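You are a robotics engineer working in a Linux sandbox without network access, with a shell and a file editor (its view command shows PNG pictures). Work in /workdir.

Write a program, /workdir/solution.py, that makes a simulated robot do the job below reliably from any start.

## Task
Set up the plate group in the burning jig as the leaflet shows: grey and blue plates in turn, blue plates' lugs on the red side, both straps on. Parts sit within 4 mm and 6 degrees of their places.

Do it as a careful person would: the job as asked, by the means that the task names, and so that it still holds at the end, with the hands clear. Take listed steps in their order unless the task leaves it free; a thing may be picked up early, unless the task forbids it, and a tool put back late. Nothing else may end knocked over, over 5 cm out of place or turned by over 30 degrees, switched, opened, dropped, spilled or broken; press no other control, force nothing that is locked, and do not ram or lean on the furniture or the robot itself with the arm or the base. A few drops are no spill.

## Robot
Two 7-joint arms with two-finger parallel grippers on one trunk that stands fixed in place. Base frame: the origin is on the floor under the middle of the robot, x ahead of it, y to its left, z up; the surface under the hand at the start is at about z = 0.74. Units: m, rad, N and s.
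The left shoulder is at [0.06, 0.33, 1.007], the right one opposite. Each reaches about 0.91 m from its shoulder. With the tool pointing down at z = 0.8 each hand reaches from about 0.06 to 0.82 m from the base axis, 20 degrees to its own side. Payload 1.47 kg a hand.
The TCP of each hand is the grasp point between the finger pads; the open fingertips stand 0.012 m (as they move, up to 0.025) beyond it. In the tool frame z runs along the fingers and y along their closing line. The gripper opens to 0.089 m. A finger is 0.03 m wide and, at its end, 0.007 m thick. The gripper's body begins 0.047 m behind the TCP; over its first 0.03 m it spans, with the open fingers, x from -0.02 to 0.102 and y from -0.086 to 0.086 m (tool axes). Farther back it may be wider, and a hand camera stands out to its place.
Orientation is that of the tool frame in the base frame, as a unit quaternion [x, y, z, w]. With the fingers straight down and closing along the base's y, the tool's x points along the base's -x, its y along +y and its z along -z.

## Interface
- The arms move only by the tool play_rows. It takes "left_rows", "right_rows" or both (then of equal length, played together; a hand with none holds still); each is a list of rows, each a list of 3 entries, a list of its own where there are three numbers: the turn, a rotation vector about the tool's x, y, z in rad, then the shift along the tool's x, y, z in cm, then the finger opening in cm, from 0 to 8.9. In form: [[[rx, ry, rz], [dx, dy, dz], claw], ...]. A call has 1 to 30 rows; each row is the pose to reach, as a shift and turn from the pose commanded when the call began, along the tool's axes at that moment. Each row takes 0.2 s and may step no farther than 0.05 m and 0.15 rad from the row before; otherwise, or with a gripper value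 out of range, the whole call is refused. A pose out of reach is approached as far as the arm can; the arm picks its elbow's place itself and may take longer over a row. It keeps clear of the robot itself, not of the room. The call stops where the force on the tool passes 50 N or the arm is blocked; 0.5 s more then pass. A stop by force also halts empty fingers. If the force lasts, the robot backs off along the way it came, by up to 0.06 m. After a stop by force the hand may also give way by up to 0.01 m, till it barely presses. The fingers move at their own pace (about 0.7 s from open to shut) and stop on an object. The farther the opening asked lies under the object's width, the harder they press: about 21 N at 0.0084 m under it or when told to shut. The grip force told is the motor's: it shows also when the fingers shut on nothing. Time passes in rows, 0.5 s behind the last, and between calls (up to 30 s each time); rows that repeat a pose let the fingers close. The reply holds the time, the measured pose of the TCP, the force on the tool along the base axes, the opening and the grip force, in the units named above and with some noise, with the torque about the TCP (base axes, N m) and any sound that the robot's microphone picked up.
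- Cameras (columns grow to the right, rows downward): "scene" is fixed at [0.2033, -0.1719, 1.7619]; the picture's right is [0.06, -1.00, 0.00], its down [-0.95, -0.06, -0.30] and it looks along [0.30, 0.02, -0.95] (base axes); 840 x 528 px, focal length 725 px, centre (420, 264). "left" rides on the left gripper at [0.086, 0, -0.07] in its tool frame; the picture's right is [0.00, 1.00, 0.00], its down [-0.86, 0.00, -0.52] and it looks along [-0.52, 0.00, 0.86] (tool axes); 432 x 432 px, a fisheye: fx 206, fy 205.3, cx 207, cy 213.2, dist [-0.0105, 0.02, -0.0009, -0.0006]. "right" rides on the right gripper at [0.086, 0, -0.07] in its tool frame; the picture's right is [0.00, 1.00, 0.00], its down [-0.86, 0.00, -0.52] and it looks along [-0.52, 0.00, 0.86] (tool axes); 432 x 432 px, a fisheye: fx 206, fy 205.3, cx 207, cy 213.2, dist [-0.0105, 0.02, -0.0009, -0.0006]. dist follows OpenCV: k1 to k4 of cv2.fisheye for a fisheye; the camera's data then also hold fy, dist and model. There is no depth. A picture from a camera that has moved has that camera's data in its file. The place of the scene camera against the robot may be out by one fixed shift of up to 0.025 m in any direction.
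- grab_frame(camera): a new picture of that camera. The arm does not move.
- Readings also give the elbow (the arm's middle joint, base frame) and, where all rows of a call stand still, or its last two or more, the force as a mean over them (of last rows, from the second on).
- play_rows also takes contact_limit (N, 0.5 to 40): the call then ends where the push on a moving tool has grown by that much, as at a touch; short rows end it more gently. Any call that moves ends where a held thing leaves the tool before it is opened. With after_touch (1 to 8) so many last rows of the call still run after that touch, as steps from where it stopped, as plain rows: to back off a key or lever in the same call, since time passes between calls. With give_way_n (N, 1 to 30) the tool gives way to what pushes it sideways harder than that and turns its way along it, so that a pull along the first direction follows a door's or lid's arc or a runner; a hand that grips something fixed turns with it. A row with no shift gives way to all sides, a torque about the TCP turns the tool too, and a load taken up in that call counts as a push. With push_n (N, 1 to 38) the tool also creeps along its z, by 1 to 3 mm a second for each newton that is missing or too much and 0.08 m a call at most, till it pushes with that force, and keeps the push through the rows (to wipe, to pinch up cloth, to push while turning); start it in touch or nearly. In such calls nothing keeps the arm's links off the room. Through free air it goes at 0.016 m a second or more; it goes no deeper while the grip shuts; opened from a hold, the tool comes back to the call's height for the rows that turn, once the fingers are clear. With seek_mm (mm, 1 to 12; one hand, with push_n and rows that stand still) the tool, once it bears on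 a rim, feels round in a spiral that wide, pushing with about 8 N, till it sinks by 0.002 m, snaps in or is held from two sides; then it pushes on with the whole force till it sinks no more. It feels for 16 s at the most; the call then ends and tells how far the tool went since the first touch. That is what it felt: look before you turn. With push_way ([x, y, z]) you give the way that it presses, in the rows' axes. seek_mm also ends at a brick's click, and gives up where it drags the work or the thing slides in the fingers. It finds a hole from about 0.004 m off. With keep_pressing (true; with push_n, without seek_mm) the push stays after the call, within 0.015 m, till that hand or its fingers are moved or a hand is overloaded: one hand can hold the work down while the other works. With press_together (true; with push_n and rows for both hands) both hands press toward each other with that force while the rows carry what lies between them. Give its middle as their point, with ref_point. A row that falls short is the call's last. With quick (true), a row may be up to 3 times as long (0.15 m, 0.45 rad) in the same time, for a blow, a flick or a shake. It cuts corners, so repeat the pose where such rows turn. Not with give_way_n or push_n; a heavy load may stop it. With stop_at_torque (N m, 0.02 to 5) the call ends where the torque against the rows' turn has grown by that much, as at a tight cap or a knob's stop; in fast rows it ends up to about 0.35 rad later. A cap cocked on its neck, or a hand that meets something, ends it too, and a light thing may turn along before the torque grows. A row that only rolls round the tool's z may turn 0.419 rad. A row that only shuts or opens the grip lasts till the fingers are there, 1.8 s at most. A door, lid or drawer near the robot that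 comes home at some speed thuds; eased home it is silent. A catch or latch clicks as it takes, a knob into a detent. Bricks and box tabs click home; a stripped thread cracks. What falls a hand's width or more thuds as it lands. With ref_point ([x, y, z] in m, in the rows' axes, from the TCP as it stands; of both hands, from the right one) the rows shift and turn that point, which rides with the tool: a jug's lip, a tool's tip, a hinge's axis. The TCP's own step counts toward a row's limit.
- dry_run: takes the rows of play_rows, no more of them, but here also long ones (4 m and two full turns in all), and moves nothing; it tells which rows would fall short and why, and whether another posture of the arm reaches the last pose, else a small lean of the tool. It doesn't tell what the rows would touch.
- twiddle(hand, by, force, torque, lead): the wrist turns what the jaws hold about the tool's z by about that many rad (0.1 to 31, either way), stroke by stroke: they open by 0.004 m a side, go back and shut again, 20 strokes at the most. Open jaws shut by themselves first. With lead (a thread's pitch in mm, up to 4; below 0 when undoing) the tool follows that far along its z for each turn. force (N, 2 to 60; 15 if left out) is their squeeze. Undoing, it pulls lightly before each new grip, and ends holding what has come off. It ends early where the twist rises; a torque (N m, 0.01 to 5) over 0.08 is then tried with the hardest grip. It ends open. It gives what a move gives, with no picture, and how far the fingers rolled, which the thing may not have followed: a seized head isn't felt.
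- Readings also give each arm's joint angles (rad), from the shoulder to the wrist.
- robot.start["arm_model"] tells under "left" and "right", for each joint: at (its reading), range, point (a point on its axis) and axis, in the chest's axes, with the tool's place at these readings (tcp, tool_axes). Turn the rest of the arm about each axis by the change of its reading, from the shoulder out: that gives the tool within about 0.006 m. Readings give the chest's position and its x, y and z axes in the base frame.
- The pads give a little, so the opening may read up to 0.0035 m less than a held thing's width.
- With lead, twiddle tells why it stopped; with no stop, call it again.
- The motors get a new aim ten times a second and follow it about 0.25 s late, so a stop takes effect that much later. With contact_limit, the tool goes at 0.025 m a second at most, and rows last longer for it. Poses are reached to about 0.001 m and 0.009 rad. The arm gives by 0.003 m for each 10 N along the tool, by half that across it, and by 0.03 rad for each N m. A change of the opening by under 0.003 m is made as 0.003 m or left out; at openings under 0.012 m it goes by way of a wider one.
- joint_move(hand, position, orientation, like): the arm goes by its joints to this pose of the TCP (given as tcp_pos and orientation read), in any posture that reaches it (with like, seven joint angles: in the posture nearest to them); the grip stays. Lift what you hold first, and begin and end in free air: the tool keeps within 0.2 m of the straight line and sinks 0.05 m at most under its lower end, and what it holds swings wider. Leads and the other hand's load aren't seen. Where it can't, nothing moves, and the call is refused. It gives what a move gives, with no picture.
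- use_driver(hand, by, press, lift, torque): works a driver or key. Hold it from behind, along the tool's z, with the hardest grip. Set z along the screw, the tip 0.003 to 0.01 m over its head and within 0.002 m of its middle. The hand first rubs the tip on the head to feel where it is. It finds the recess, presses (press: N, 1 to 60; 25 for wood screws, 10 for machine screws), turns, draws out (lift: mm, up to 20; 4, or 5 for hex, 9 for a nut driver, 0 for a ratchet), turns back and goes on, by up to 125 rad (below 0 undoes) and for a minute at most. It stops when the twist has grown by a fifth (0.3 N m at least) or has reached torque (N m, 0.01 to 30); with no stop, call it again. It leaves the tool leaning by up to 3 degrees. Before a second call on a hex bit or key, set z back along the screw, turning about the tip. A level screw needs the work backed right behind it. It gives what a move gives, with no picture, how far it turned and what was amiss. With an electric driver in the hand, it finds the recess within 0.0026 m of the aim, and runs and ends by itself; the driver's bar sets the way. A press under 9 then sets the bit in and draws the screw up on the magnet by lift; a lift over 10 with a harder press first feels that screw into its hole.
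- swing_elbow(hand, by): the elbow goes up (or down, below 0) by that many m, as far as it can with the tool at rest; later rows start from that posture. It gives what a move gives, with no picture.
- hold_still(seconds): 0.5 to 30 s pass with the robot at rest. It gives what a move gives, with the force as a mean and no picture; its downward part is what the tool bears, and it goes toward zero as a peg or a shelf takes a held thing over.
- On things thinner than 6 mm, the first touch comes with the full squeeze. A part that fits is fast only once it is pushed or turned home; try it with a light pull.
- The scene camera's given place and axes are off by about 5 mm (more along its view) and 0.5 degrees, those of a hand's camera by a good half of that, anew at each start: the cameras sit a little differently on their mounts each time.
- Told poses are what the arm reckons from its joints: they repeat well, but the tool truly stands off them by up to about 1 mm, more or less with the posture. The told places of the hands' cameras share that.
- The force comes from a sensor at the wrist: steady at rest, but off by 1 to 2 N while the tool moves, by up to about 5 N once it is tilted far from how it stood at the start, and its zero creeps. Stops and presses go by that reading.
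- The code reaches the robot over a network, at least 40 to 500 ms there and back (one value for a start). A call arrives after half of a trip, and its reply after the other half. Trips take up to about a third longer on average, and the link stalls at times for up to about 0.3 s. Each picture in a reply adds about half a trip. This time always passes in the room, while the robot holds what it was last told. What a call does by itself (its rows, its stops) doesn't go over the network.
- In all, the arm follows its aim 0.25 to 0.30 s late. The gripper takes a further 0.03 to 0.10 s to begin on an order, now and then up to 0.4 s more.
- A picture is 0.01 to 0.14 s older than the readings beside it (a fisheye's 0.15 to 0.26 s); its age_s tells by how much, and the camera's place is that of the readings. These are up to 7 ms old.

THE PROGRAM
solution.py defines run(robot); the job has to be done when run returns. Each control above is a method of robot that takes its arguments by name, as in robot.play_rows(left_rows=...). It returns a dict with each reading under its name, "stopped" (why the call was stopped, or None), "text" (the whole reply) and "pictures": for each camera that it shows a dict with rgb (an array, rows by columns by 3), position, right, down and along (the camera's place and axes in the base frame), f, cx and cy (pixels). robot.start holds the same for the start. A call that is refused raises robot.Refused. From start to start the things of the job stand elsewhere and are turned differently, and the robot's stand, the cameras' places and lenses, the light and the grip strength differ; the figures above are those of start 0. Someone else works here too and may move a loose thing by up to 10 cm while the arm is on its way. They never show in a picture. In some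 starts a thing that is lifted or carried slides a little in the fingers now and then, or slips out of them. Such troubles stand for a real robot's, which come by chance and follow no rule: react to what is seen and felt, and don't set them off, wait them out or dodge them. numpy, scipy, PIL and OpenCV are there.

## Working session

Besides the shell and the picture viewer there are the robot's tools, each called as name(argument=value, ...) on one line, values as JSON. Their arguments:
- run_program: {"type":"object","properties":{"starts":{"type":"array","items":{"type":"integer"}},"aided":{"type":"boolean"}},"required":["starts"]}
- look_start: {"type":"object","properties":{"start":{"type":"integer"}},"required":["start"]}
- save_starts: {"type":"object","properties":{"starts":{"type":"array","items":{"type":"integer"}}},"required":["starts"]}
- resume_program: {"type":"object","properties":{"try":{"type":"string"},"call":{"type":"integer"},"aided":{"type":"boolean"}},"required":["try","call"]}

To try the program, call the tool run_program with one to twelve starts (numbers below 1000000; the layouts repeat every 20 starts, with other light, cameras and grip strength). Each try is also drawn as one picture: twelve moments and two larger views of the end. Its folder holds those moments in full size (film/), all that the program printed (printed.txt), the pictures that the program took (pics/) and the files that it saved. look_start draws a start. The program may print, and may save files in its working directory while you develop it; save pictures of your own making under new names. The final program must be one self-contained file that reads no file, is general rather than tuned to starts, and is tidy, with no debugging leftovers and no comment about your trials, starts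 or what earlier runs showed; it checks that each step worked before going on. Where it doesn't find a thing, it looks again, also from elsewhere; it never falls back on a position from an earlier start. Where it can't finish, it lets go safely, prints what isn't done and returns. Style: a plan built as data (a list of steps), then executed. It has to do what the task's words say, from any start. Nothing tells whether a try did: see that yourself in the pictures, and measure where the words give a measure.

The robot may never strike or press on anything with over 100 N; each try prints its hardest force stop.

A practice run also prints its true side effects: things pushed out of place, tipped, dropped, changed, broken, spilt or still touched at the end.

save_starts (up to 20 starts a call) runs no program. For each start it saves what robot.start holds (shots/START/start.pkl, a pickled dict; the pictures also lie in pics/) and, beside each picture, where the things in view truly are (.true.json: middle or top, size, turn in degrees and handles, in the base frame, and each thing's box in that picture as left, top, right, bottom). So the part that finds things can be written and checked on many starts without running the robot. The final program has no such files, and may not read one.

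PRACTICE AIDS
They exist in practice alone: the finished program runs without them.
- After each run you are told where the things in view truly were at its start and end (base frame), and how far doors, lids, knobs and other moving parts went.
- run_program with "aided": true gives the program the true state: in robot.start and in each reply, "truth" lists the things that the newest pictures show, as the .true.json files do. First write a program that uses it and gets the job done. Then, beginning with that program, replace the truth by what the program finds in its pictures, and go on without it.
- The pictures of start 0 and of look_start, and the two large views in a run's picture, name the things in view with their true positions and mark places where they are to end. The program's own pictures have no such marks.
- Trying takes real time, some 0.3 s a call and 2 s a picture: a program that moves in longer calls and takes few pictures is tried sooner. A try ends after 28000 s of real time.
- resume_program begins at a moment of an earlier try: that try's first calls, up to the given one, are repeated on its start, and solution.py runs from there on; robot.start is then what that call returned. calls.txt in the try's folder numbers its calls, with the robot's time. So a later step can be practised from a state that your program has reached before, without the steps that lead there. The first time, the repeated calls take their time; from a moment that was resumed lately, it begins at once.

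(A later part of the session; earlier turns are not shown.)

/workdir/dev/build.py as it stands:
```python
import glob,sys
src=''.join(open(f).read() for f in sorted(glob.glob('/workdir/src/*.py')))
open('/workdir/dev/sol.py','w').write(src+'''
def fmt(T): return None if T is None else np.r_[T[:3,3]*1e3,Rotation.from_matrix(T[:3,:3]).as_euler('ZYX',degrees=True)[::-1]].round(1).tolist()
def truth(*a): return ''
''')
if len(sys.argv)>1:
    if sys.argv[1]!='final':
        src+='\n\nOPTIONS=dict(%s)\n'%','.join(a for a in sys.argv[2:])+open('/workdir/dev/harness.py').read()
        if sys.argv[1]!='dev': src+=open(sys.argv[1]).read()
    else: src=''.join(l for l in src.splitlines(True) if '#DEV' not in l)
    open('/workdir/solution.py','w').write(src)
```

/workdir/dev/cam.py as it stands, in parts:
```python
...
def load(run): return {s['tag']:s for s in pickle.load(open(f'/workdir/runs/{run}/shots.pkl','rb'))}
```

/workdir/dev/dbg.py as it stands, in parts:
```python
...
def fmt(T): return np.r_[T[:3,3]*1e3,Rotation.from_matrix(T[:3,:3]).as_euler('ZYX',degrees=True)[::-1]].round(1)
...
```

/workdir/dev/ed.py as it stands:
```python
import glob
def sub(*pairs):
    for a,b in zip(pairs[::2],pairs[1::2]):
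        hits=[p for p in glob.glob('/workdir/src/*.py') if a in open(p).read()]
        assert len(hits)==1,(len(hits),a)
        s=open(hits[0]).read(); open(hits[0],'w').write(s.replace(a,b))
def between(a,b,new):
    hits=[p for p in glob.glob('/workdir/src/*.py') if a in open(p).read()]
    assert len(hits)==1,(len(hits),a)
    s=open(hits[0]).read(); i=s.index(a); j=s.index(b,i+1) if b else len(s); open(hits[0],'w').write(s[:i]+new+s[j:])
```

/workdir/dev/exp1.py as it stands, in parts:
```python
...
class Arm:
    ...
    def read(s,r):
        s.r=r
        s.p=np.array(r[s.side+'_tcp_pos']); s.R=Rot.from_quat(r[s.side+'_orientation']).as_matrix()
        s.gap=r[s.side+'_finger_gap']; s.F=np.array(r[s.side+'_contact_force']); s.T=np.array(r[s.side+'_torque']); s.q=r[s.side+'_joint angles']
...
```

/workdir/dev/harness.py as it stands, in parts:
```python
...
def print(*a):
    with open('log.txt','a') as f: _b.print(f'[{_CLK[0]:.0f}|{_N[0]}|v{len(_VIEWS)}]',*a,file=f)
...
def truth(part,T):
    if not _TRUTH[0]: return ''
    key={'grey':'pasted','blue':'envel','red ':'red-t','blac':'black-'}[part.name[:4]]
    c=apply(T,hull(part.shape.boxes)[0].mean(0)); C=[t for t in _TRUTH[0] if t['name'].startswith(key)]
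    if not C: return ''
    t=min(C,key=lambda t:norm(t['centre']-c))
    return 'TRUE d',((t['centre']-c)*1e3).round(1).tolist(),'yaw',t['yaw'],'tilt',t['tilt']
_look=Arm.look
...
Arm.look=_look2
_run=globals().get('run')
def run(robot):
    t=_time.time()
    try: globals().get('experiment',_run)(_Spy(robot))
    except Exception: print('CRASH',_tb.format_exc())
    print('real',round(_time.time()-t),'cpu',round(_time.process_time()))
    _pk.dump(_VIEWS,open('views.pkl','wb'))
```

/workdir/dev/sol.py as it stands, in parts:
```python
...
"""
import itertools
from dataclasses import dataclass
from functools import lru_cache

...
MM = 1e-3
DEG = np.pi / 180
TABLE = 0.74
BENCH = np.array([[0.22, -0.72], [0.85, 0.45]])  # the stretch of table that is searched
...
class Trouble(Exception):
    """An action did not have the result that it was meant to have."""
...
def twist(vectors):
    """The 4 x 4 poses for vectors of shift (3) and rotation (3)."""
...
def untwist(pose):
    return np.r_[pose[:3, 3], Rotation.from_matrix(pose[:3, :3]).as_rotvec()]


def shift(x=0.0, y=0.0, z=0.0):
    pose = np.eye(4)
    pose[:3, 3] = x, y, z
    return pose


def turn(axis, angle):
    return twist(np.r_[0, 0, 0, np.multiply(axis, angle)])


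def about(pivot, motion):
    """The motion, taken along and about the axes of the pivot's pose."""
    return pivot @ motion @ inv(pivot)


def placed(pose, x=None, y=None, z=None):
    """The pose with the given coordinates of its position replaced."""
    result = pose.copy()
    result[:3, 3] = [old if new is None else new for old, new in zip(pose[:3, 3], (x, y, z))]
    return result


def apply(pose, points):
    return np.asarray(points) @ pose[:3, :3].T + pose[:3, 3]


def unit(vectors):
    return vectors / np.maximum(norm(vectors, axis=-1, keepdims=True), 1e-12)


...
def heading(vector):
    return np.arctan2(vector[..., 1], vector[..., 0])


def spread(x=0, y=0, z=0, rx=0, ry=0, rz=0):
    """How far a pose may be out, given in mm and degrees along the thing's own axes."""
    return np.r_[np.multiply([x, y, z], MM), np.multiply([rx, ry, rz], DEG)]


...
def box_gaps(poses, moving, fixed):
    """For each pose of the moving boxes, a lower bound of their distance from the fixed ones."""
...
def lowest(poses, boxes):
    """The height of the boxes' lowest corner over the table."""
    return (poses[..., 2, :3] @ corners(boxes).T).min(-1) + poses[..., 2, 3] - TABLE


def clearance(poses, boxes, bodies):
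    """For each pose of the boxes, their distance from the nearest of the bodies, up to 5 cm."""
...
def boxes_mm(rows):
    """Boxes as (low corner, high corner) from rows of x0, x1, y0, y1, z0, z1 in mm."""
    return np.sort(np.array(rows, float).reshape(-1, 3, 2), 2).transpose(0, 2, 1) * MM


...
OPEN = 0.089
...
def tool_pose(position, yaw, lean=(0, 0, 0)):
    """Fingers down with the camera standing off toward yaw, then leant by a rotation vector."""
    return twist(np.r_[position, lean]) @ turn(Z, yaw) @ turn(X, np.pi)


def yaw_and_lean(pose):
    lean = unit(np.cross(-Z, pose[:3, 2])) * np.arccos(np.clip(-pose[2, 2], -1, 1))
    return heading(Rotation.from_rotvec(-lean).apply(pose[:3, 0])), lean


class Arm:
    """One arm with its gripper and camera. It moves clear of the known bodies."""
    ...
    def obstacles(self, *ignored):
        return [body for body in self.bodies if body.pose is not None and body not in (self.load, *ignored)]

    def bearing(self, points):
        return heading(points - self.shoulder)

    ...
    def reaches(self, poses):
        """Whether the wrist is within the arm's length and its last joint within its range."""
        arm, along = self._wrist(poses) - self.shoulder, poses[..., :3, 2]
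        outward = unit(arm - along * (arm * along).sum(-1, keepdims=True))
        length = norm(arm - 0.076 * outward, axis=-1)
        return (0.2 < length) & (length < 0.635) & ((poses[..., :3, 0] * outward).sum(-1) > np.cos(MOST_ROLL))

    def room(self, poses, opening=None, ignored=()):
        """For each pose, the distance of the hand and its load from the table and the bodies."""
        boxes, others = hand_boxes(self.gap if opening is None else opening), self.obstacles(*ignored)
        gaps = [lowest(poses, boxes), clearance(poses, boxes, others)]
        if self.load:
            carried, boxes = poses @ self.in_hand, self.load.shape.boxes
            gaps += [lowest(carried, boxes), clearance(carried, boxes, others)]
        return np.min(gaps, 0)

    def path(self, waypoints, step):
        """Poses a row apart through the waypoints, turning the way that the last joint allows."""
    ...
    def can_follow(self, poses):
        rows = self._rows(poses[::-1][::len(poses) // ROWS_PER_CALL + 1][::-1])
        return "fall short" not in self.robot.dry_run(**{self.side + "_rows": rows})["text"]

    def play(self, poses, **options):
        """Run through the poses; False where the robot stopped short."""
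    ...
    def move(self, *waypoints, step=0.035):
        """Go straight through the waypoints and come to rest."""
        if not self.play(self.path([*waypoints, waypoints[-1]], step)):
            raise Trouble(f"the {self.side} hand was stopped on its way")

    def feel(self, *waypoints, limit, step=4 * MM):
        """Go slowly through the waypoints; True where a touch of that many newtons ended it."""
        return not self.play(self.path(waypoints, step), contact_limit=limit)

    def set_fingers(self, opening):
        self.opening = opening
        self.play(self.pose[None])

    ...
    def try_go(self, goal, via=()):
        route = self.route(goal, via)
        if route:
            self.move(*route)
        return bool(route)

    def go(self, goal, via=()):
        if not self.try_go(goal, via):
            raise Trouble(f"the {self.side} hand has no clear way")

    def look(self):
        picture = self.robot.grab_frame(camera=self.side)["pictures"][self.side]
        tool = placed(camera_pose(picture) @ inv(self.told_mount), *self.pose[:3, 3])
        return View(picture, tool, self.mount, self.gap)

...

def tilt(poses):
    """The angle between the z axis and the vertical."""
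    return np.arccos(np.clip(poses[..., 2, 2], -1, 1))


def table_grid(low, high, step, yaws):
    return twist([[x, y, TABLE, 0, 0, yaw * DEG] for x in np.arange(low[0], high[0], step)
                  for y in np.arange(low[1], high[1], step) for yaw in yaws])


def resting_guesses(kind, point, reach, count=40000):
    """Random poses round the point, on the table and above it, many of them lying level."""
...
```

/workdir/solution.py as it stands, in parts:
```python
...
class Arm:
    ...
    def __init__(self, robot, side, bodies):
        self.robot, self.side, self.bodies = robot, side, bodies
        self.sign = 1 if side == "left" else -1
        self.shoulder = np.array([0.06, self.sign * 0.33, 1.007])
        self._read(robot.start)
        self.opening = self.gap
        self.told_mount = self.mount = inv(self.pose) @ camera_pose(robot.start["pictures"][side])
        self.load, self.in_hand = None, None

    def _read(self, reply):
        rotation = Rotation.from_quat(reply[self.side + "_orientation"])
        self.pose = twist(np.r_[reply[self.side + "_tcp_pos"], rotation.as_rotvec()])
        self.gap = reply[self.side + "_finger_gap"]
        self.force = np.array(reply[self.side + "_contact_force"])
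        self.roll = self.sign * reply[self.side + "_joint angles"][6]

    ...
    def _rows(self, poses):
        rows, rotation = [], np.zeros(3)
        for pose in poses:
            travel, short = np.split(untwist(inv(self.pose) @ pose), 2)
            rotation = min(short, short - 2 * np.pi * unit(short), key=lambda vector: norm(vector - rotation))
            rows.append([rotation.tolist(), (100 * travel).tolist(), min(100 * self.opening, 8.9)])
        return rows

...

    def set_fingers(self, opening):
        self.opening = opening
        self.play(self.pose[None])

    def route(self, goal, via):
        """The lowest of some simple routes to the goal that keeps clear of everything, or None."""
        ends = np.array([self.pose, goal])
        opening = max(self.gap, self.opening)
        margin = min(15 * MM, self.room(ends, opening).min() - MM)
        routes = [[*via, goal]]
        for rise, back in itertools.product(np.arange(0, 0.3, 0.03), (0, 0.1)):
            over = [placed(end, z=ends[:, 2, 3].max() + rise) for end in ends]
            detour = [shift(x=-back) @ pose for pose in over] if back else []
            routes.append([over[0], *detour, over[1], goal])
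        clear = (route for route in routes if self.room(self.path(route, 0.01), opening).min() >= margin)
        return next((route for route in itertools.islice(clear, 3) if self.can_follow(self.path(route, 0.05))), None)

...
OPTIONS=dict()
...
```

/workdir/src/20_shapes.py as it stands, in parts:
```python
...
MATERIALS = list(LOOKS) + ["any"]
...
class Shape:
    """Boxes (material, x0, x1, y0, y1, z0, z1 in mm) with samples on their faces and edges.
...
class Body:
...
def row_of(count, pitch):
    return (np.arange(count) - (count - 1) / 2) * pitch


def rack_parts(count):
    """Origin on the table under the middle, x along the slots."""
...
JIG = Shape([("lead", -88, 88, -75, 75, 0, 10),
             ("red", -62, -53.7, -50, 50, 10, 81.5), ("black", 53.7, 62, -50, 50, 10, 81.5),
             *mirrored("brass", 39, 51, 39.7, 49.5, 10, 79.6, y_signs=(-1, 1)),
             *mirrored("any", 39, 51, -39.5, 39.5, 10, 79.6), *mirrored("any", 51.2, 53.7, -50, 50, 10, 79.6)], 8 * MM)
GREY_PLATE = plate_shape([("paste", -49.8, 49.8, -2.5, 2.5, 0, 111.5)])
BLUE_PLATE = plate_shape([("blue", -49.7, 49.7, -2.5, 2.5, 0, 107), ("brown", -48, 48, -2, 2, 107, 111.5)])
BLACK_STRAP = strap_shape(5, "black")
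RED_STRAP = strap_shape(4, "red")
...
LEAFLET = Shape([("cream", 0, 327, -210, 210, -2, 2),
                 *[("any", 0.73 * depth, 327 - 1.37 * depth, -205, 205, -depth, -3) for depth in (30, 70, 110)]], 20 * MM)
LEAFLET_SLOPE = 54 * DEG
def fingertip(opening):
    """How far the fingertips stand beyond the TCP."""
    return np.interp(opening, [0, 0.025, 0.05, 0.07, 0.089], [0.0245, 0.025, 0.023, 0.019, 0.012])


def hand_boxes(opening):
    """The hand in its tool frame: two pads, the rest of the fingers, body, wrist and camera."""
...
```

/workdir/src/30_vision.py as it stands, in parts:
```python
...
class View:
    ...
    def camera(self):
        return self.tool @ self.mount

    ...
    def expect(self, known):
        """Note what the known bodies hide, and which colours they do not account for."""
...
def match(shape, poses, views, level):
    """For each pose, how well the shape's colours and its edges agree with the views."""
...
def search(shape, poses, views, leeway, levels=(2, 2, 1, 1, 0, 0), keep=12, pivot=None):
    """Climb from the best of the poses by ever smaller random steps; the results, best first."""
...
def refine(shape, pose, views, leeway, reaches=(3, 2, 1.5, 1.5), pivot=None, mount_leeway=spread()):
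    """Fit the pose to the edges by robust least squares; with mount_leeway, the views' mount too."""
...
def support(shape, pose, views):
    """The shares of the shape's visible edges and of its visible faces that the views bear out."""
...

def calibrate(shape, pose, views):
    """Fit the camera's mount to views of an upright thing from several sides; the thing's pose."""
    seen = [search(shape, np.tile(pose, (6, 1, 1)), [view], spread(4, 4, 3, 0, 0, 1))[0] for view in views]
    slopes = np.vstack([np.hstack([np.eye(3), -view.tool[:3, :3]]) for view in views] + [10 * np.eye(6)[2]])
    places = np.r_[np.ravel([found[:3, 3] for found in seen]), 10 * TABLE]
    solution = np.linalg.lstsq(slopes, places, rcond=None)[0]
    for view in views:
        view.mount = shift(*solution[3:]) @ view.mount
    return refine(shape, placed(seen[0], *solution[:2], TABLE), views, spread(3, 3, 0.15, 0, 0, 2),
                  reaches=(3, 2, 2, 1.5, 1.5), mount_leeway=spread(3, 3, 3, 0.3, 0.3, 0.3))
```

```bash
cd /workdir && cat > src/50_parts.py <<'E'
# ---------------------------------------------------------------- parts and grips

HALF_TURN = turn(Z, np.pi)
SLOT_PIVOT = shift(z=16 * MM)  # a plate leans in its slot about this height
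PLAY = 14 * MM  # how much wider than a part the fingers open


@dataclass(frozen=True, eq=False)
class Kind:
    """A kind of part. Its handle is the box by which it is set in: the lug or the post."""
    name: str
    shape: Shape
    handle: int
    is_plate: bool

    @property
    def handle_pose(self):
        return shift(*self.shape.boxes[self.handle].mean(0))


GREY = Kind("grey plate", GREY_PLATE, -2, True)
BLUE = Kind("blue plate", BLUE_PLATE, -2, True)
RED = Kind("red strap", RED_STRAP, 1, False)
BLACK = Kind("black strap", BLACK_STRAP, 1, False)


@dataclass(eq=False)
class Part(Body):
    kind: Kind = None
    goal: np.ndarray = None  # in the jig's frame
    sure: bool = False  # seen at its pose since it was last handled


@dataclass(frozen=True, eq=False)
class Grips:
    """Tool poses in a part's frame that take it across one width, with a cost for the poorer ones."""
    width: float
    by_handle: bool
    holds: np.ndarray
    costs: np.ndarray


def plate_goal(slot):
    """Slots count from the left, seen from the red wall. Every other plate has its lug on the red side."""
    return shift(0, (36 - 9 * slot) * MM, 10 * MM) @ turn(Z, np.pi * slot)


def strap_goal(kind):
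    return shift((-35 if kind is RED else 35) * MM, 0, 138 * MM) @ turn(Z, np.pi / 2)


def holds_round(frames, width, leans, offsets, depths):
    """Tool poses that come down the frames' z and close along their y, varied in degrees and mm."""
    return np.array([frame @ turn(X, np.pi) for frame in frames])[:, None] @ np.array([
        leant @ shift(offset * MM, 0, depth * MM - fingertip(width))
        for leant in twist(np.outer(leans, [0, 0, 0, 0, DEG, 0])) for offset in offsets for depth in depths])


def under_pads(box, holds):
    """Points that fill the box, and for each hold which of them lie between the pads."""
    points = np.random.default_rng(0).uniform(*box, (300, 3))
    x, _, z = (inv(holds)[:, :3] @ np.c_[points, np.ones(300)].T).transpose(1, 0, 2)
    return points, (np.abs(x) < 15 * MM) & (z < fingertip(0))


@lru_cache(maxsize=None)
def handle_grips(kind):
    if kind.is_plate:
        width, yaws, offsets, depths = 22 * MM, (-90, 90), range(-16, 17, 2), range(-1, 10)
    else:
        width, yaws, offsets, depths = 16 * MM, range(0, 360, 30), (-8, -4, 0, 4, 8), range(0, 13, 2)
    frames = [kind.handle_pose @ turn(Z, yaw * DEG) for yaw in yaws]
    holds = holds_round(frames, width, range(-130, 131, 10), offsets, depths).reshape(-1, 4, 4)
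    cover = under_pads(kind.shape.boxes[kind.handle], holds)[1].mean(1)
    gap = np.minimum(*(box_gaps(holds, hand_boxes(opening), kind.shape.boxes[:kind.handle]) for opening in (width, width + PLAY)))
    off_middle = np.abs(inv(holds)[:, 0] @ kind.handle_pose[:, 3])
    costs = -2 * np.sqrt(cover) + 0.4 * lean_of(holds) + 10 * off_middle + 0.2 * np.abs(holds[:, 1, 1]) + tightness(gap)
    usable = (cover > 0.25) & (gap > 0.6 * MM)
    return Grips(width, True, holds[usable], costs[usable])


@lru_cache(maxsize=None)
def rim_grips(kind):
    """Grips on the broad box, good only for getting a part out of a corner."""
    middle, size = kind.shape.middle, np.ptp(kind.shape.boxes[0], axis=0)
    result = []
    for across in np.eye(3)[size < 0.03]:
        width, (a, b) = size @ across, np.eye(3)[across == 0]
        frames = [twist(np.r_[middle + out * np.maximum(size / 2 - 0.012, 0) + along * share * size,
                              Rotation.from_matrix(np.c_[np.cross(across, out), across, out]).as_rotvec()])
                  for out, along in ((a, b), (-a, b), (b, a), (-b, a)) for share in (-0.36, -0.18, 0, 0.18, 0.36)]
        holds = holds_round(frames, width, range(-45, 46, 15), [0], (0, 4, 8, 12)).reshape(-1, 4, 4)
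        tips = holds[:, :3] @ [0, 0, fingertip(width), 1]
        usable = box_gaps(holds, hand_boxes(width + 2 * MM), kind.shape.boxes) > 0.5 * MM
        result.append(Grips(width, False, holds[usable], 1 + 15 * norm(tips - middle, axis=1)[usable]))
    return result


def straight_holds(holds):
    """The holds from straight above that the holds on a lug turn into when the plate is stood up."""
    return np.array([tool_pose([35 * MM, 0, 115 * MM + fingertip(0)], yaw * DEG) for yaw in (-90, 90)])[(holds[..., 0, 1] > 0) * 1]


def tightness(gaps):
    """0 for gaps of 4 mm and more, rising to 1 for none."""
    return np.clip(1 - gaps / (4 * MM), 0, 1) ** 2


def table_grid(low, high, step, yaws):
    return twist([[x, y, TABLE, 0, 0, yaw * DEG] for x in np.arange(low[0], high[0], step)
                  for y in np.arange(low[1], high[1], step) for yaw in yaws])


def slot_stances(pose, most):
    """The poses that a plate takes as it leans to and fro in a slot, by up to so many degrees."""
    return pose @ about(SLOT_PIVOT, twist(np.outer(range(-most, most + 1, 2), [0, 0, 0, DEG, 0, 0])))


def resting_guesses(kind, point, reach, count=40000):
    """Random poses round the point, on the table and above it, many of them lying level."""
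    random = np.random.default_rng(0)
    level = twist(np.outer(random.uniform(-np.pi, np.pi, count), [0, 0, 0, 0, 0, 1]))
    poses = np.concatenate([level @ turn(X, np.pi / 2 * kind.is_plate),
                            twist(np.c_[np.zeros((count, 3)), Rotation.random(count, random).as_rotvec()])])
    poses = poses @ shift(*-kind.shape.middle)
    poses[:, :2, 3] += point[:2] + random.uniform(-reach, reach, (2 * count, 2))
    poses[:, 2, 3] += 0.15 * random.uniform(-0.5, 1, 2 * count).clip(0) ** 2 - lowest(poses, kind.shape.boxes[:1])
    return poses


def look_alikes(kind):
    """Turns of a part that leave its broad box nearly as it was."""
    if kind.is_plate:
        turns = [turn(Y, quarter * np.pi / 2) @ turn(Z, half * np.pi) for quarter in range(4) for half in range(2)]
    else:
        turns = [turn(X, eighth * np.pi / 4) for eighth in range(8)]
    return about(shift(*kind.shape.middle), np.array(turns))


E
cat > src/60_job.py <<'E'
# ---------------------------------------------------------------- the job

STATIONS = [np.array([x, y, TABLE]) for x, y in
            [(0.52, -0.2), (0.55, 0.1), (0.55, -0.5), (0.36, -0.2), (0.7, 0.1), (0.7, -0.5), (0.45, 0.32), (0.45, -0.66)]]
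LANE = -0.21  # in the jig's frame: the strip of bare table before the red wall
MOST_LEAN = 25 * DEG  # of the hand against a part that it sets in
ATTEMPTS = 10


class Job:
    def __init__(self, robot):
        self.bodies = []
        self.right, self.left = (Arm(robot, side, self.bodies) for side in ("right", "left"))
        self.arm = self.right
        self.overviews, self.stations = [], list(STATIONS)
        self.jig, self.leaflet, self.slots = None, None, []

    @property
    def parts(self):
        return [body for body in self.bodies if isinstance(body, Part)]

    def park(self, arm):
        place = np.array([0.34, 0.5 * arm.sign, 1.1])
        arm.go(tool_pose(place, arm.bearing(place) + np.clip(arm.roll, -2, 2)))

    def use(self, arm):
        if arm is not self.arm:
            self.park(self.arm)
            self.arm = arm
        return arm

    def clear_the_view(self):
        for arm in (self.left, self.right):
            arm.move(placed(arm.pose, z=max(arm.pose[2, 3], 1.05)))
        self.park(self.left)

    # ------------------------------------------------------------ finding things

    def look_round(self, point, distance, rolls, **options):
        near = norm((point - self.right.shoulder)[:2]) < 0.85
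        return self.use(self.right if near else self.left).look_round(point, distance, rolls, **options)

    def prepare(self, views, body):
        """Get the views ready for finding the body among the others."""
        others = [other for other in self.bodies if other.pose is not None and other is not body]
        return [view.expect(others) for view in views]

    def candidates(self, body, guesses, views, leeway, levels, pivot=None, count=4):
        """Poses near the guesses that suit the prepared views, other than those of known parts."""
        guesses = np.reshape(guesses, (-1, 4, 4))
        guesses = np.tile(guesses, (max(1, 3 * count // len(guesses)), 1, 1))
        poses = search(body.shape, guesses, views, leeway, levels, 3 * count, pivot)
        for other in views[0].known:
            if isinstance(other, Part):
                poses = poses[box_gaps(inv(other.pose) @ poses, body.shape.boxes[:1], other.shape.boxes[:1]) > -3 * MM]
        return [refine(body.shape, pose, views, leeway, pivot=pivot) for pose in poses[:count]]

    def fit(self, body, guesses, views, leeway, pivot=None, levels=(1, 1, 0, 0), least=(0.55, 0.6)):
        """The body's pose near one of the guesses, or None where the views do not bear it out."""
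        poses = self.candidates(body, guesses, self.prepare(views, body), leeway, levels, pivot) if views else []
        best = max(poses, key=lambda pose: merit(body.shape, pose, views), default=None)
        print("   fit", body.name, fmt(best), best is not None and support(body.shape, best, views), len(views), truth(body, best))  #DEV
        return best if poses and np.all(support(body.shape, best, views) > least) else None

    def find_standing(self, body, step, yaws, stance=np.eye(4), least=(0.55, 0.6)):
        """Look over the table, from ever more places, for a body that stands on it; True if it is found."""
        guesses = table_grid(BENCH[0], BENCH[1] + (0.1, 0), step * MM, yaws) @ stance
        leeway = spread(step / 2, step / 2, 1, 0, 0, max(4, (yaws[1] - yaws[0]) / 3))
        views = self.overviews
        while True:
            body.pose = self.fit(body, guesses, views, leeway, inv(stance), (2, 2, 1, 1, 0, 0)[2 * (step < 15):], least)
            if body.pose is not None or not self.stations:
                return body.pose is not None
            views = self.look_round(self.stations.pop(0), 0.4, (-75, 0, 75), leans=(24, 36, 48))
            self.overviews += views

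    def find_fixture(self, name, shape, yaws, **options):
        body = Body(name, shape)
        if not self.find_standing(body, 20, yaws, **options):
            raise Trouble(f"the {name} is nowhere to be seen")
        self.bodies.append(body)
        return body

    def find_jig(self):
        self.jig = self.find_fixture("jig", JIG, range(0, 360, 20), least=(0.4, 0.6))

    def find_leaflet(self):
        self.leaflet = self.find_fixture("leaflet", LEAFLET, range(-60, 61, 6), stance=turn(Y, -LEAFLET_SLOPE), least=(0.3, 0.7))

    def measure_jig(self):
        """See the jig from all round: that gives its pose and the camera's true place on the hand."""
        views = []
        for roll, x, y, lean in [(120, 0, 0, 0), (60, 0, 0.06, 0), (0, 0.02, 0, 30),
                                 (0, -0.04, -0.06, 0), (-90, 0, 0.05, 0), (-100, 0, -0.02, 0)]:
            views += self.look_round(self.jig.pose[:3, 3] + (x, y, 0.06), 0.235, [roll], leans=(lean, lean + 12))
        if len(views) < 4:
            raise Trouble("the jig cannot be seen from all round")
        self.jig.pose = calibrate(JIG, self.jig.pose, self.prepare(views, self.jig))
        print("   jig", fmt(self.jig.pose), untwist(inv(self.right.mount) @ views[0].mount) * 1e3, support(JIG, self.jig.pose, views))  #DEV
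        if min(support(JIG, self.jig.pose, views)) < 0.6:
            raise Trouble("the views of the jig do not agree")
        for view in self.overviews:
            view.mount = views[0].mount if view.mount is self.right.mount else view.mount
        self.right.mount = views[0].mount
        self.slots += [self.jig.pose @ plate_goal(slot) for slot in range(9)]

    def find_plates(self, kind, count):
        face = MATERIALS[kind.shape.materials[0]]
        filled = Shape(rack_parts(count)[:1] + [(face, -50, 50, y - 2.5, y + 2.5, 32, 118) for y in row_of(count, 36)], 14 * MM)
        rack = self.find_fixture(kind.name + " rack", filled, range(-90, 90, 15), least=(0.4, 0.6))
        rack.shape = Shape(rack_parts(count), 14 * MM)
        seats = [shift(0, y * MM, 8 * MM) for y in row_of(count, 36)]
        plates = [Part(kind.name, kind.shape, rack.pose @ seat, kind) for seat in seats]
        self.bodies += plates
        views = self.look_round(rack.middle + 0.07 * Z, 0.25, (-75, 0, 75))
        self.overviews += views
        closer = self.fit(rack, rack.pose, views, spread(3, 3, 0, 0, 0, 1.5))
        rack.pose = rack.pose if closer is None else closer
        for plate, seat in 2 * list(zip(plates, seats)):
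            poses = [self.fit(plate, slot_stances(rack.pose @ seat @ side, 2), views, spread(1, 0.3, 0, 0.7, 0, 0.2), SLOT_PIVOT, (1, 0))
                     for side in (np.eye(4), HALF_TURN)]
            poses = [pose for pose in poses if pose is not None]
            plate.pose = max(poses, key=lambda pose: merit(kind.shape, pose, views), default=plate.pose)
            plate.sure = bool(poses)
        self.slots += [rack.pose @ seat for seat in seats]

    def find_strap(self, kind):
        strap = Part(kind.name, kind.shape, kind=kind)
        self.bodies.append(strap)
        self.stations.sort(key=lambda point: -min(norm(view.camera[:2, 3] - point[:2]) for view in self.overviews) > -0.12)
        if not self.find_standing(strap, 12, range(0, 180, 20)):
            self.seek(strap)

    def best_resting(self, part, guesses, views, leeway, levels):
        """The pose near the guesses that suits the views best and rests on something, or None."""
        def worth(pose):
            gap = min(lowest(pose, part.shape.boxes), clearance(pose[None], part.shape.boxes, views[0].known)[0])
            return merit(part.shape, pose, views) - 10 * max(abs(gap) - 2 * MM, 0)

        return max(self.candidates(part, guesses, views, leeway, levels, count=10), key=worth, default=None)

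    def examine(self, part):
        """Look closely at where the part is taken to be; True where it is found there."""
        views = self.prepare(self.look_round(part.middle, 0.23 if part.kind.is_plate else 0.19, (-110, 0, 110)), part)
        pose, part.sure = part.pose, False
        for leeway, levels in ((spread(6, 6, 6, 6, 6, 6), (2, 1, 1, 1, 0, 0)), (spread(4, 4, 4, 3, 3, 3), (1, 1, 0, 0))):
            pose = self.best_resting(part, [pose, pose, *pose @ look_alikes(part.kind)], views, leeway, levels) if views else None
            if pose is None:
                return False
        print("   examine", part.name, fmt(pose), support(part.shape, pose, views), len(views), truth(part, pose))  #DEV
        if min(support(part.shape, pose, views)) > 0.62:
            part.pose, part.sure = pose, True
        return part.sure

    def seek(self, part):
        """Find a part however it has come to lie, beginning where it was last known to be."""
        last = STATIONS[0] if part.pose is None else np.r_[part.middle[:2], TABLE + 0.04]
        known = [slot @ side for slot in self.slots for side in (np.eye(4), HALF_TURN)] + [part.pose] * (part.pose is not None)
        for station in [last, *sorted(STATIONS, key=lambda point: norm(point - last))]:
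            part.pose = None
            views = self.prepare(self.look_round(station, 0.3, (-110, 0, 110)), part)
            if views:
                guesses = np.concatenate([known, resting_guesses(part.kind, station, 0.2)])
                part.pose = self.best_resting(part, guesses, views, spread(10, 10, 10, 12, 12, 12), (2, 2, 2, 1, 1, 1, 0, 0))
                print("   seek", part.name, fmt(part.pose), part.pose is not None and support(part.shape, part.pose, views), truth(part, part.pose))  #DEV
            if part.pose is not None and min(support(part.shape, part.pose, views)) > 0.3 and self.examine(part):
                return
        part.pose = None
        raise Trouble(f"the {part.name} is nowhere to be seen")

    # ------------------------------------------------------------ choosing grips

    def goals(self, part):
        """The poses in which the part is in place: a strap fits either way round."""
        goal = self.jig.pose @ part.goal
        return [goal] if part.kind.is_plate else [goal, goal @ HALF_TURN]

    def in_place(self, part):
        errors = [untwist(about(shift(*-part.shape.middle), inv(goal) @ part.pose)) for goal in self.goals(part)]
        return any(norm(error[:3]) < 3.2 * MM and norm(error[3:]) < 4.5 * DEG for error in errors)

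    def goal_costs(self, part, holds):
        """For each goal (rows) and hold (columns), how awkward the hand would be; from 2 on, too awkward."""
        width, costs = handle_grips(part.kind).width, []
        for goal in self.goals(part):
            tools = goal @ holds
            highest = shift(z=0.015 * part.kind.is_plate) @ tools
            blocked = ~self.right.reaches(tools) | (self.right.room(highest, width + PLAY, [part]) < 0) | (lean_of(holds) > MOST_LEAN)
            camera_side = tools[:, :3, 0] @ self.jig.pose[:3, 1]
            costs.append(0.5 * tightness(self.right.room(tools, width, [part])) + 0.25 * (1 + camera_side) * part.kind.is_plate + 2 * blocked)
        return np.array(costs)

    def rated_holds(self, arm, part, grips):
        """Those of the grips that the arm can take where the part lies, as (cost, grips, hold)."""
        tools = part.pose @ grips.holds
        boxes = hand_boxes(grips.width + PLAY)
        usable = (lean_of(tools) < 55 * DEG) & arm.reaches(tools) & arm.reaches(shift(z=0.05) @ tools) & (lowest(tools, boxes) > -MM)
        holds, costs, tools = grips.holds[usable], grips.costs[usable], tools[usable]
        room = np.minimum(*(clearance(tools @ shift(z=back), boxes, arm.obstacles(part)) for back in (0, -0.02)))
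        costs = costs + 0.8 * lean_of(tools) + tightness(room) + 0.5 * tightness(clearance(tools, boxes, [self.leaflet]) / 8)
        holds, costs = holds[room > 0.5 * MM], costs[room > 0.5 * MM]
        if arm is self.right and grips.by_handle:
            stood_up = (lean_of(holds) > MOST_LEAN) & part.kind.is_plate
            final = np.where(stood_up[:, None, None], straight_holds(holds), holds)
            costs += np.minimum(self.goal_costs(part, final).min(0), 1) + 0.5 * stood_up
        return [(cost, grips, hold) for cost, hold in zip(costs, holds)]

    def approach(self, part):
        """Bring a hand over the part, the right one if it can; the grips and the hold that it is lined up for."""
        for arm in (self.right, self.left):
            if norm((part.middle - arm.shoulder)[:2]) > (0.74 if arm is self.right else 0.8):
                continue
            choices = [choice for grips in (handle_grips(part.kind), *rim_grips(part.kind)) for choice in self.rated_holds(arm, part, grips)]
            for _ in range(6):
                if choices:
                    _, grips, hold = min(choices, key=lambda choice: choice[0])
                    self.use(arm).opening = grips.width + PLAY
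                    if arm.try_go(part.pose @ hold @ shift(z=-0.045)):
                        return grips, hold
                    choices = [choice for choice in choices if np.abs(choice[2] - hold)[:3, :3].max() > 0.1]
        raise Trouble(f"neither hand can get at the {part.name}")

    # ------------------------------------------------------------ handling parts

    def take(self, part):
        """Close the fingers on the part; True where they have it by its handle."""
        part.sure = False
        grips, hold = self.approach(part)
        arm = self.arm
        if part.kind.is_plate and tilt(part.pose) < 5 * DEG:
            pose = self.fit(part, slot_stances(part.pose, 4), [arm.look()], spread(0.5, 0.2, 0.1, 0.5, 0.1, 0.2), SLOT_PIVOT)
        else:
            pose = self.fit(part, part.pose, [arm.look()], spread(1.5, 1.5, 0.2, 0.2, 0.2, 1), level_pivot(part))
        if pose is None:
            raise Trouble(f"the {part.name} is not where it was")
        part.pose, tool = pose, pose @ hold
        print("   take", arm.side, grips.width, "hold", fmt(hold), "lean", round(lean_of(tool) / DEG))  #DEV
        on_table = lowest(tool, hand_boxes(arm.opening)) < 2 * MM
        if arm.feel(tool @ shift(z=-0.03), tool @ shift(z=-4 * MM * on_table), limit=5):
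            raise Trouble(f"the fingers met something on their way to the {part.name}")
        if on_table and arm.feel(tool @ shift(z=3 * MM), limit=4, step=MM):
            print("   table at", round(lowest(arm.pose, hand_boxes(arm.opening)) * 1e3, 1), arm.force)  #DEV
            arm.move(shift(z=1.5 * MM) @ arm.pose)
        arm.set_fingers(0)
        print("   gap", arm.gap, arm.force)  #DEV
        if abs(arm.gap - grips.width) > 3.5 * MM:
            raise Trouble(f"the fingers missed the {part.name}")
        arm.load, arm.in_hand = part, inv(hold)
        return grips.by_handle

    def lift_clear(self):
        """Draw the hand and its load out, by the freest way, till they are clear of everything."""
        arm = self.arm
        ways = [Z, *(way for way in np.vstack([arm.load.pose[:3, :3].T, -arm.load.pose[:3, :3].T]) if way[2] > 0.1),
                *(unit(Z + way) for way in (X, -X, Y, -Y))]
        paths = [twist(np.outer(np.arange(0.005, 0.2, 0.005), np.r_[way, 0, 0, 0])) @ arm.pose for way in ways]
        rooms = [arm.room(path) for path in paths]
        best = np.argmax([np.minimum(room, 0).sum() + min(room.max(), 18 * MM) for room in rooms])
        if arm.feel(paths[best][np.argmax(np.minimum(rooms[best], 18 * MM))], limit=20):
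            raise Trouble(f"the {arm.load.name} is caught")

    def measure_load(self):
        """See how the load lies in the fingers now; the view."""
        arm, part = self.arm, self.arm.load
        view, pivot = arm.look(), part.kind.handle_pose
        slid = np.array([shift(z=-slide * MM) @ view.tool @ arm.in_hand for slide in (0, 3, 6, 9)])
        turned = slid[:, None] @ about(pivot, twist(np.outer(np.arange(-90, 91, 3) * DEG, np.r_[0, 0, 0, arm.in_hand[1, :3]])))
        leeway = spread(0.5, 1.5, 2, 2, 1.5, 0.7) if part.kind.is_plate else spread(1.5, 1.5, 2, 3, 2, 3)
        for guesses, least in ((slid, 0.7), (turned, 0.55)):
            pose = self.fit(part, guesses, [view], leeway, pivot, (2, 1, 1, 0, 0), least)
            if pose is not None:
                print("   in hand", fmt(inv(view.tool @ arm.in_hand) @ pose))  #DEV
                part.pose, arm.in_hand = pose, inv(view.tool) @ pose
                return view
        raise Trouble(f"the {part.name} cannot be made out in the fingers")

    def swing_up(self, pose):
        """The tool's poses that swing the held plate from the pose, on its lower edge, to upright."""
        arm, kind = self.arm, self.arm.load.kind
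        hold = inv(arm.in_hand)
        points, held = under_pads(kind.shape.boxes[kind.handle], hold[None])
        pivot = shift(*np.average(points, 0, held[0] + 1e-3))
        upright = placed(turn(Z, heading(pose[:3, 0])), *pose[:3, 3])
        shares = np.linspace(0, 1, 25)[1:, None]
        plates = pose @ twist(shares * untwist(inv(pose) @ upright))
        plates[:, 2, 3] -= lowest(plates, kind.shape.boxes)
        holds = about(pivot, twist(shares * untwist(straight_holds(hold) @ inv(hold)) * [0, 0, 0, 1, 1, 1])) @ hold
        holds[:, 2, 3] -= shares[:, 0] ** 2 * np.clip(holds[-1, 2, 3] - straight_holds(hold)[2, 3], 2 * MM, 6 * MM)
        return plates, holds

    def can_swing_up(self):
        arm, part = self.arm, self.arm.load
        edge = apply(part.pose, [0.05 * X, -0.05 * X])
        plates, holds = self.swing_up(part.pose)
        room = clearance(np.concatenate([[arm.pose], plates @ holds]), hand_boxes(arm.gap), arm.obstacles())
        return (edge[:, 2].max() < TABLE + 6 * MM and room.min() >= min(room[0], 4 * MM) and arm.reaches(plates @ holds).all()
                and clearance(plates[4:], part.shape.boxes, arm.obstacles()).min() > 3 * MM and arm.can_follow(plates @ holds))

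    def stand_up(self):
        """Stand the held plate up on its lower edge, with the grip eased so that the lug turns in it."""
        arm, part = self.arm, self.arm.load
        if not self.can_swing_up():
            self.lift_clear()
            self.measure_load()
            self.touch_down(lambda poses: np.abs(tilt(poses) - 60 * DEG) + 5 * np.abs(poses[:, 2, 0]))
        plates, holds = self.swing_up(part.pose)
        arm.set_fingers(arm.gap - EASE)
        print("   eased", arm.gap, arm.force)  #DEV
        done = arm.play(plates @ holds)
        print("   swung", arm.gap, arm.force, truth(part, plates[-1]))  #DEV
        arm.in_hand = inv(holds[-1])
        arm.set_fingers(0)
        if not done:
            raise Trouble(f"the {part.name} does not swing up")
        self.lift_clear()
        self.measure_load()

    def free_spot(self):
        spots = np.array([self.jig.pose @ shift(LANE, y) for y in np.arange(-0.3, 0.4, 0.03)])
        free = clearance(spots, boxes_mm([(-80, 80, -150, 150, 0, 100)]), self.arm.obstacles())
        wanted = 0 if self.arm is self.left else self.jig.pose[1, 3]
        return spots[np.argmin(np.abs(spots[:, 1, 3] - wanted) - 20 * np.minimum(free, 0)), :3, 3]

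    def touch_down(self, cost):
        """Lower the load onto a free spot of the table, turned so that the cost of its pose is least."""
        arm, shape, spot = self.arm, self.arm.load.shape, self.free_spot()
        tools = np.array([tool_pose(spot, yaw * DEG) @ turn(axis, lean * DEG) for yaw in range(0, 360, 30)
                          for axis in (X, Y, unit(X + Y), unit(X - Y)) for lean in range(-60, 61, 10)])
        tools[:, :2, 3] += spot[:2] - (tools @ arm.in_hand)[:, :2] @ np.r_[shape.middle, 1]
        tools[:, 2, 3] -= lowest(tools @ arm.in_hand, shape.boxes)
        boxes = hand_boxes(arm.gap + PLAY)
        high = np.maximum(MM - lowest(tools, boxes), 0)
        tools[:, 2, 3] += high
        across = np.abs((tools @ arm.in_hand)[:, :3, 0] @ self.jig.pose[:3, 1])
        costs = cost(tools @ arm.in_hand) + 0.3 * lean_of(tools) + 30 * high + 0.2 * across + 0.05 * norm(tools[:, :3, 0] - arm.pose[:3, 0], axis=1)
        usable = arm.reaches(tools) & arm.reaches(shift(z=0.04) @ tools) & (clearance(tools, boxes, arm.obstacles()) > 0.02)
        if not any(arm.try_go(shift(z=0.04) @ tool) for tool in tools[usable][np.argsort(costs[usable])[:8]]):
            raise Trouble(f"the {arm.side} hand has no clear way to the bare table")
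        arm.feel(shift(z=-0.043) @ arm.pose, limit=4, step=3 * MM)

    def release(self, back=0.045):
        arm = self.arm
        arm.load = None
        arm.set_fingers(min(arm.gap + PLAY, OPEN) if arm.opening < arm.gap - 2 * MM or not arm.opening else arm.opening)
        arm.move(arm.pose @ shift(z=-back), step=0.015)

    def set_down(self):
        """Leave the load on the bare table: a plate lying flat, a strap standing."""
        self.touch_down(lambda poses: np.arccos(np.abs(poses[:, 2, 1]).clip(0, 1)) if self.arm.load.kind.is_plate else tilt(poses))
        self.release(0.08)

    def over_lane(self, pose, beside):
        """The load's pose moved over the bare table, level with a point along the jig's y."""
        spot = apply(self.jig.pose, [LANE, apply(inv(self.jig.pose), beside)[1], 0])
        shape = self.arm.load.shape
        return shift(*(spot - apply(pose, shape.middle))[:2], 0.055 - lowest(pose, shape.boxes)) @ pose

    def set_in(self, part):
        """Carry the part low over the bare table to the jig, and lower it into its place."""
        arm = self.arm
        goal = self.goals(part)[self.goal_costs(part, inv(arm.in_hand)[None]).argmin()]
        aside = self.jig.pose[:3, 1] * -15 * MM
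        depth, ready = (0.07, shift(*aside[:2], 0.092)) if part.kind.is_plate else (0.008, shift(z=0.03))
        via = [self.over_lane(pose, pose[:3, 3]) @ inv(arm.in_hand) for pose in (part.pose, ready @ goal)]
        arm.go(via[1], via[:1])
        for x, y in [(0, 0), (0, 0), (0, 1.2), (0, -1.2), (1, 0), (-1, 0)]:
            arm.go(ready @ goal @ inv(arm.in_hand))
            view = self.measure_load()
            if self.goal_costs(part, inv(arm.in_hand)[None]).min() >= 2:
                raise Trouble(f"the {part.name} has turned in the fingers")
            jig = refine(JIG, self.jig.pose, self.prepare([view], self.jig), spread(0.3, 0.3), reaches=(2, 1.5, 1.5))
            seated = jig @ shift(x * MM, y * MM) @ inv(self.jig.pose) @ goal @ inv(arm.in_hand)
            arm.move(shift(z=depth + 0.012) @ seated)
            caught = arm.feel(shift(z=depth + 0.008) @ seated, shift(z=depth - 0.011) @ seated, limit=5, step=2 * MM)
            if part.kind.is_plate and not caught:
                arm.feel(shift(z=-3 * MM) @ seated, limit=8)
            short = (arm.pose - seated)[2, 3]
            print("   short", round(short * 1e3, 1), arm.force, "jig moved", (jig - self.jig.pose)[:2, 3] * 1e3)  #DEV
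            if short < max(depth / 4, 3 * MM):
                return
            arm.move(shift(z=depth + 0.015) @ seated, step=0.01)
        raise Trouble(f"the {part.name} does not go into its place")

    def seen_in_place(self, part, views):
        leeway = spread(0.7, 0.2, 0.7, 0.2, 0.3, 0.2) if part.kind.is_plate else spread(1, 1, 1, 1, 1, 1.5)
        pose = self.fit(part, self.goals(part), views, leeway)
        part.pose = part.pose if pose is None else pose
        part.sure = pose is not None and self.in_place(part)
        return part.sure

    def handle(self, part):
        """Take the part and set it in or, where this grip will not do, leave it where a better one can be had."""
        fit_to_set_in = self.take(part) and self.arm is self.right
        arm = self.arm
        for _ in range(3):
            if fit_to_set_in and part.kind.is_plate and lean_of(inv(arm.in_hand)) > MOST_LEAN:
                self.stand_up()
        self.lift_clear()
        if fit_to_set_in and self.goal_costs(part, inv(arm.in_hand)[None]).min() < 2:
            self.set_in(part)
            self.release()
            self.seen_in_place(part, [arm.look()])
        else:
            self.set_down()
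            self.examine(part)

    def let_go(self):
        """Free the hand, putting its load on the table first where there is a way to."""
        try:
            if self.arm.load:
                self.lift_clear()
                self.set_down()
                return
        except Trouble as trouble:
            print(f"Letting go where the hand is: {trouble}.")
        self.release()

    def settle(self, part):
        """Handle the part till it is seen in its place."""
        for _ in range(ATTEMPTS):
            if not part.sure:
                self.seek(part)
            if self.in_place(part):
                return
            try:
                self.handle(part)
            except Trouble as trouble:
                print(f"Trying again: {trouble}.")
                self.let_go()
        if not (part.sure and self.in_place(part)):
            raise Trouble(f"the {part.name} could not be put in its place")

    def install(self, kind, goal):
        part = min((part for part in self.parts if part.kind is kind and part.goal is None),
                   key=lambda part: norm(part.middle - self.jig.middle))
        part.goal = goal
        if not kind.is_plate:
            self.examine(part)
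        self.settle(part)

    def check_straps(self):
        views = self.look_round(self.jig.pose[:3, 3] + 0.12 * Z, 0.2, (-70, 70))
        for part in self.parts:
            if not part.kind.is_plate and not self.seen_in_place(part, views):
                self.settle(part)

    def withdraw(self):
        self.park(self.arm)

    def give_up(self):
        self.let_go()
        self.withdraw()


@dataclass(frozen=True)
class Step:
    title: str
    action: callable
    arguments: tuple = ()


PLAN = [
    Step("clear the view", Job.clear_the_view),
    Step("find the jig", Job.find_jig),
    Step("find the leaflet", Job.find_leaflet),
    Step("measure the jig", Job.measure_jig),
    Step("find the blue plates", Job.find_plates, (BLUE, 4)),
    Step("find the grey plates", Job.find_plates, (GREY, 5)),
    Step("find the red strap", Job.find_strap, (RED,)),
    Step("find the black strap", Job.find_strap, (BLACK,)),
    *[Step(f"put a {kind.name} in slot {slot + 1}", Job.install, (kind, plate_goal(slot)))
      for slot, kind in enumerate([GREY, BLUE] * 4 + [GREY])],
    Step("put the red strap on the blue plates' lugs", Job.install, (RED, strap_goal(RED))),
    Step("put the black strap on the grey plates' lugs", Job.install, (BLACK, strap_goal(BLACK))),
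    Step("check that both straps sit", Job.check_straps),
    Step("take the hand away", Job.withdraw),
]


def run(robot):
    job = Job(robot)
    for number, step in enumerate(PLAN):
        try:
            print("STEP", step.title)  #DEV
            step.action(job, *step.arguments)
        except (Trouble, robot.Refused) as trouble:
            print(f"Stopped: {trouble}. Not done: " + "; ".join(left.title for left in PLAN[number:]))
            with suppress(Trouble, robot.Refused):
                job.give_up()
            return
E
PYTHONPATH=dev python - <<'E'
from ed import *
sub('import itertools\n','import itertools\nfrom contextlib import suppress\n',
'def spread(x=0','''def tilt(poses):
    """The angle between the z axis and the vertical."""
    return np.arccos(np.clip(poses[..., 2, 2], -1, 1))


def lean_of(tools):
    """The angle between the fingers and straight down."""
    return np.pi - tilt(tools)


def spread(x=0''',
'def calibrate(','''def merit(shape, pose, views):
    return match(shape, pose[None], views, 0).sum() + support(shape, pose, views) @ (1, 0.3)


def calibrate(''',
'np.arccos(np.clip(-pose[2, 2], -1, 1))','lean_of(pose)',
'def slot_stances','''def level_pivot(body):
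    """A pivot in the body's middle that has the table's axes."""
    return inv(body.pose) @ shift(*body.middle)


def slot_stances''',
'PLAY = 14 * MM  # how much wider than a part the fingers open\n','PLAY = 14 * MM  # how much wider than a part the fingers open\nEASE = 2.5 * MM  # an opening this much under a lug\'s width lets it turn in the grip\n',
'''        if self.load:
            carried''','''        if self.load and self.load not in ignored:
            carried''')
E
python dev/build.py; python - <<'E'
import sys; sys.path.insert(0,'/workdir/dev')
from dbg import *
for k in (GREY,RED):
    t=time.time(); g=handle_grips(k); print(len(g.holds),[(r.width,len(r.holds)) for r in rim_grips(k)],time.time()-t, fmt(g.holds[g.costs.argmin()]))
g=handle_grips(GREY); h=g.holds[lean_of(g.holds)<.01]; print(np.abs(straight_holds(h)-h)[:,:3,:3].max())
E
```

```text
3965 [(np.float64(0.005), 541)] 0.18327069282531738 [ 35.    0.  139.7 180.    0.  -90. ]
3088 [(np.float64(0.025), 560), (np.float64(0.009000000000000001), 344)] 0.11653971672058105 [ -0.    0.   37.8 180.    0.   90. ]
0.0
```

```bash
cd /workdir && PYTHONPATH=dev python - <<'E'
from ed import *
sub('''        self.stations.sort(key=lambda point: -min(norm(view.camera[:2, 3] - point[:2]) for view in self.overviews) > -0.12)
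''','')
between('    def release(self, back','    def set_down','')
sub('self.release(0.08)','self.arm.release(0.08)','''            self.release()
            self.seen''','''            arm.release()
            self.seen''','''        self.release()

    def settle''','''        self.arm.release()

    def settle''',
'''    def set_fingers(self, opening):
        self.opening = opening
        self.play(self.pose[None])
''','''    def squeeze(self, to=0.0):
        self.shut_to = to
        self.play(self.pose[None])

    def release(self, back=0.045):
        self.load = None
        self.squeeze(None)
        self.move(self.pose @ shift(z=-back), step=0.015)
''','''        self.opening = self.gap
''','''        self.opening, self.shut_to = self.gap, None
''','min(100 * self.opening, 8.9)','min(100 * claw, 8.9)','''        rows, rotation = [], np.zeros(3)
''','''        rows, rotation = [], np.zeros(3)
        claw = self.opening if self.shut_to is None else self.shut_to
''','opening = max(self.gap, self.opening)','opening = self.gap if self.load else max(self.gap, self.opening)',
'arm.set_fingers(0)','arm.squeeze()','arm.set_fingers(arm.gap - EASE)','arm.squeeze(arm.gap - EASE)','boxes = hand_boxes(arm.gap + PLAY)','boxes = hand_boxes(arm.opening)')
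s=open('dev/harness.py').read()
s=s.replace("    if not _TRUTH[0]: return ''\n","    if not _TRUTH[0] or T is None or not isinstance(part,Part): return ''\n")
s=s.replace("    return 'TRUE d',((t['centre']-c)*1e3).round(1).tolist(),'yaw',t['yaw'],'tilt',t['tilt']","    return f\"TRUE {((t['centre']-c)*1e3).round(1)} y{t['yaw']:.0f} t{t['tilt']}\"")
s=s.replace("_run=globals()",'''_play=Arm.play; _RNG=[None]; _DROP={}
def _play2(s,poses,**o):
    if s.load and OPTIONS.get('drop') and s.side=='right':
        fn=[f.name for f in _tb.extract_stack()]
        if _RNG[0] is None: _RNG[0]=np.random.default_rng(int(abs(s.mount[0,3])*1e7)+OPTIONS.get('seed',0))
        R=_RNG[0]
        if s.load not in _DROP: _DROP[s.load]=R.choice(3,p=OPTIONS.get('p',(.55,.35,.1))) if R.random()<OPTIONS['drop'] else -1
        if 'set_in' in fn:
            _DROP[s.load]-=1
            if _DROP[s.load]==-1:
                k=int(R.integers(len(poses))); rows=s._rows(poses[:k+4]); load=s.load
                if len(rows)>30: _play(s,poses[:k-10]); poses=poses[k-10:]; k=10; rows=s._rows(poses[:k+4])
                for r in rows[k:]: r[2]=100*s.gap+.6
                s._read(s.robot.play_rows(right_rows=rows)); load.pose=s.pose@s.in_hand; s.load=None
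                print('DROP',load.name,fmt(load.pose))
                raise Trouble('induced drop')
    return _play(s,poses,**o)
Arm.play=_play2
if 'steps' in OPTIONS: PLAN[:]=[PLAN[i] for i in OPTIONS['steps']]
_run=globals()''')
s=s.replace("    _pk.dump(_VIEWS,open('views.pkl','wb'))","    _pk.dump(_VIEWS,open('views.pkl','wb'))")
open('dev/harness.py','w').write(s)
E
python dev/build.py dev drop=1 'p=(1,0,0)' 'steps=[*range(11),20]' && python -c "import solution"; python -m pyflakes solution.py 2>/dev/null | head
```

```text
(no output)
```

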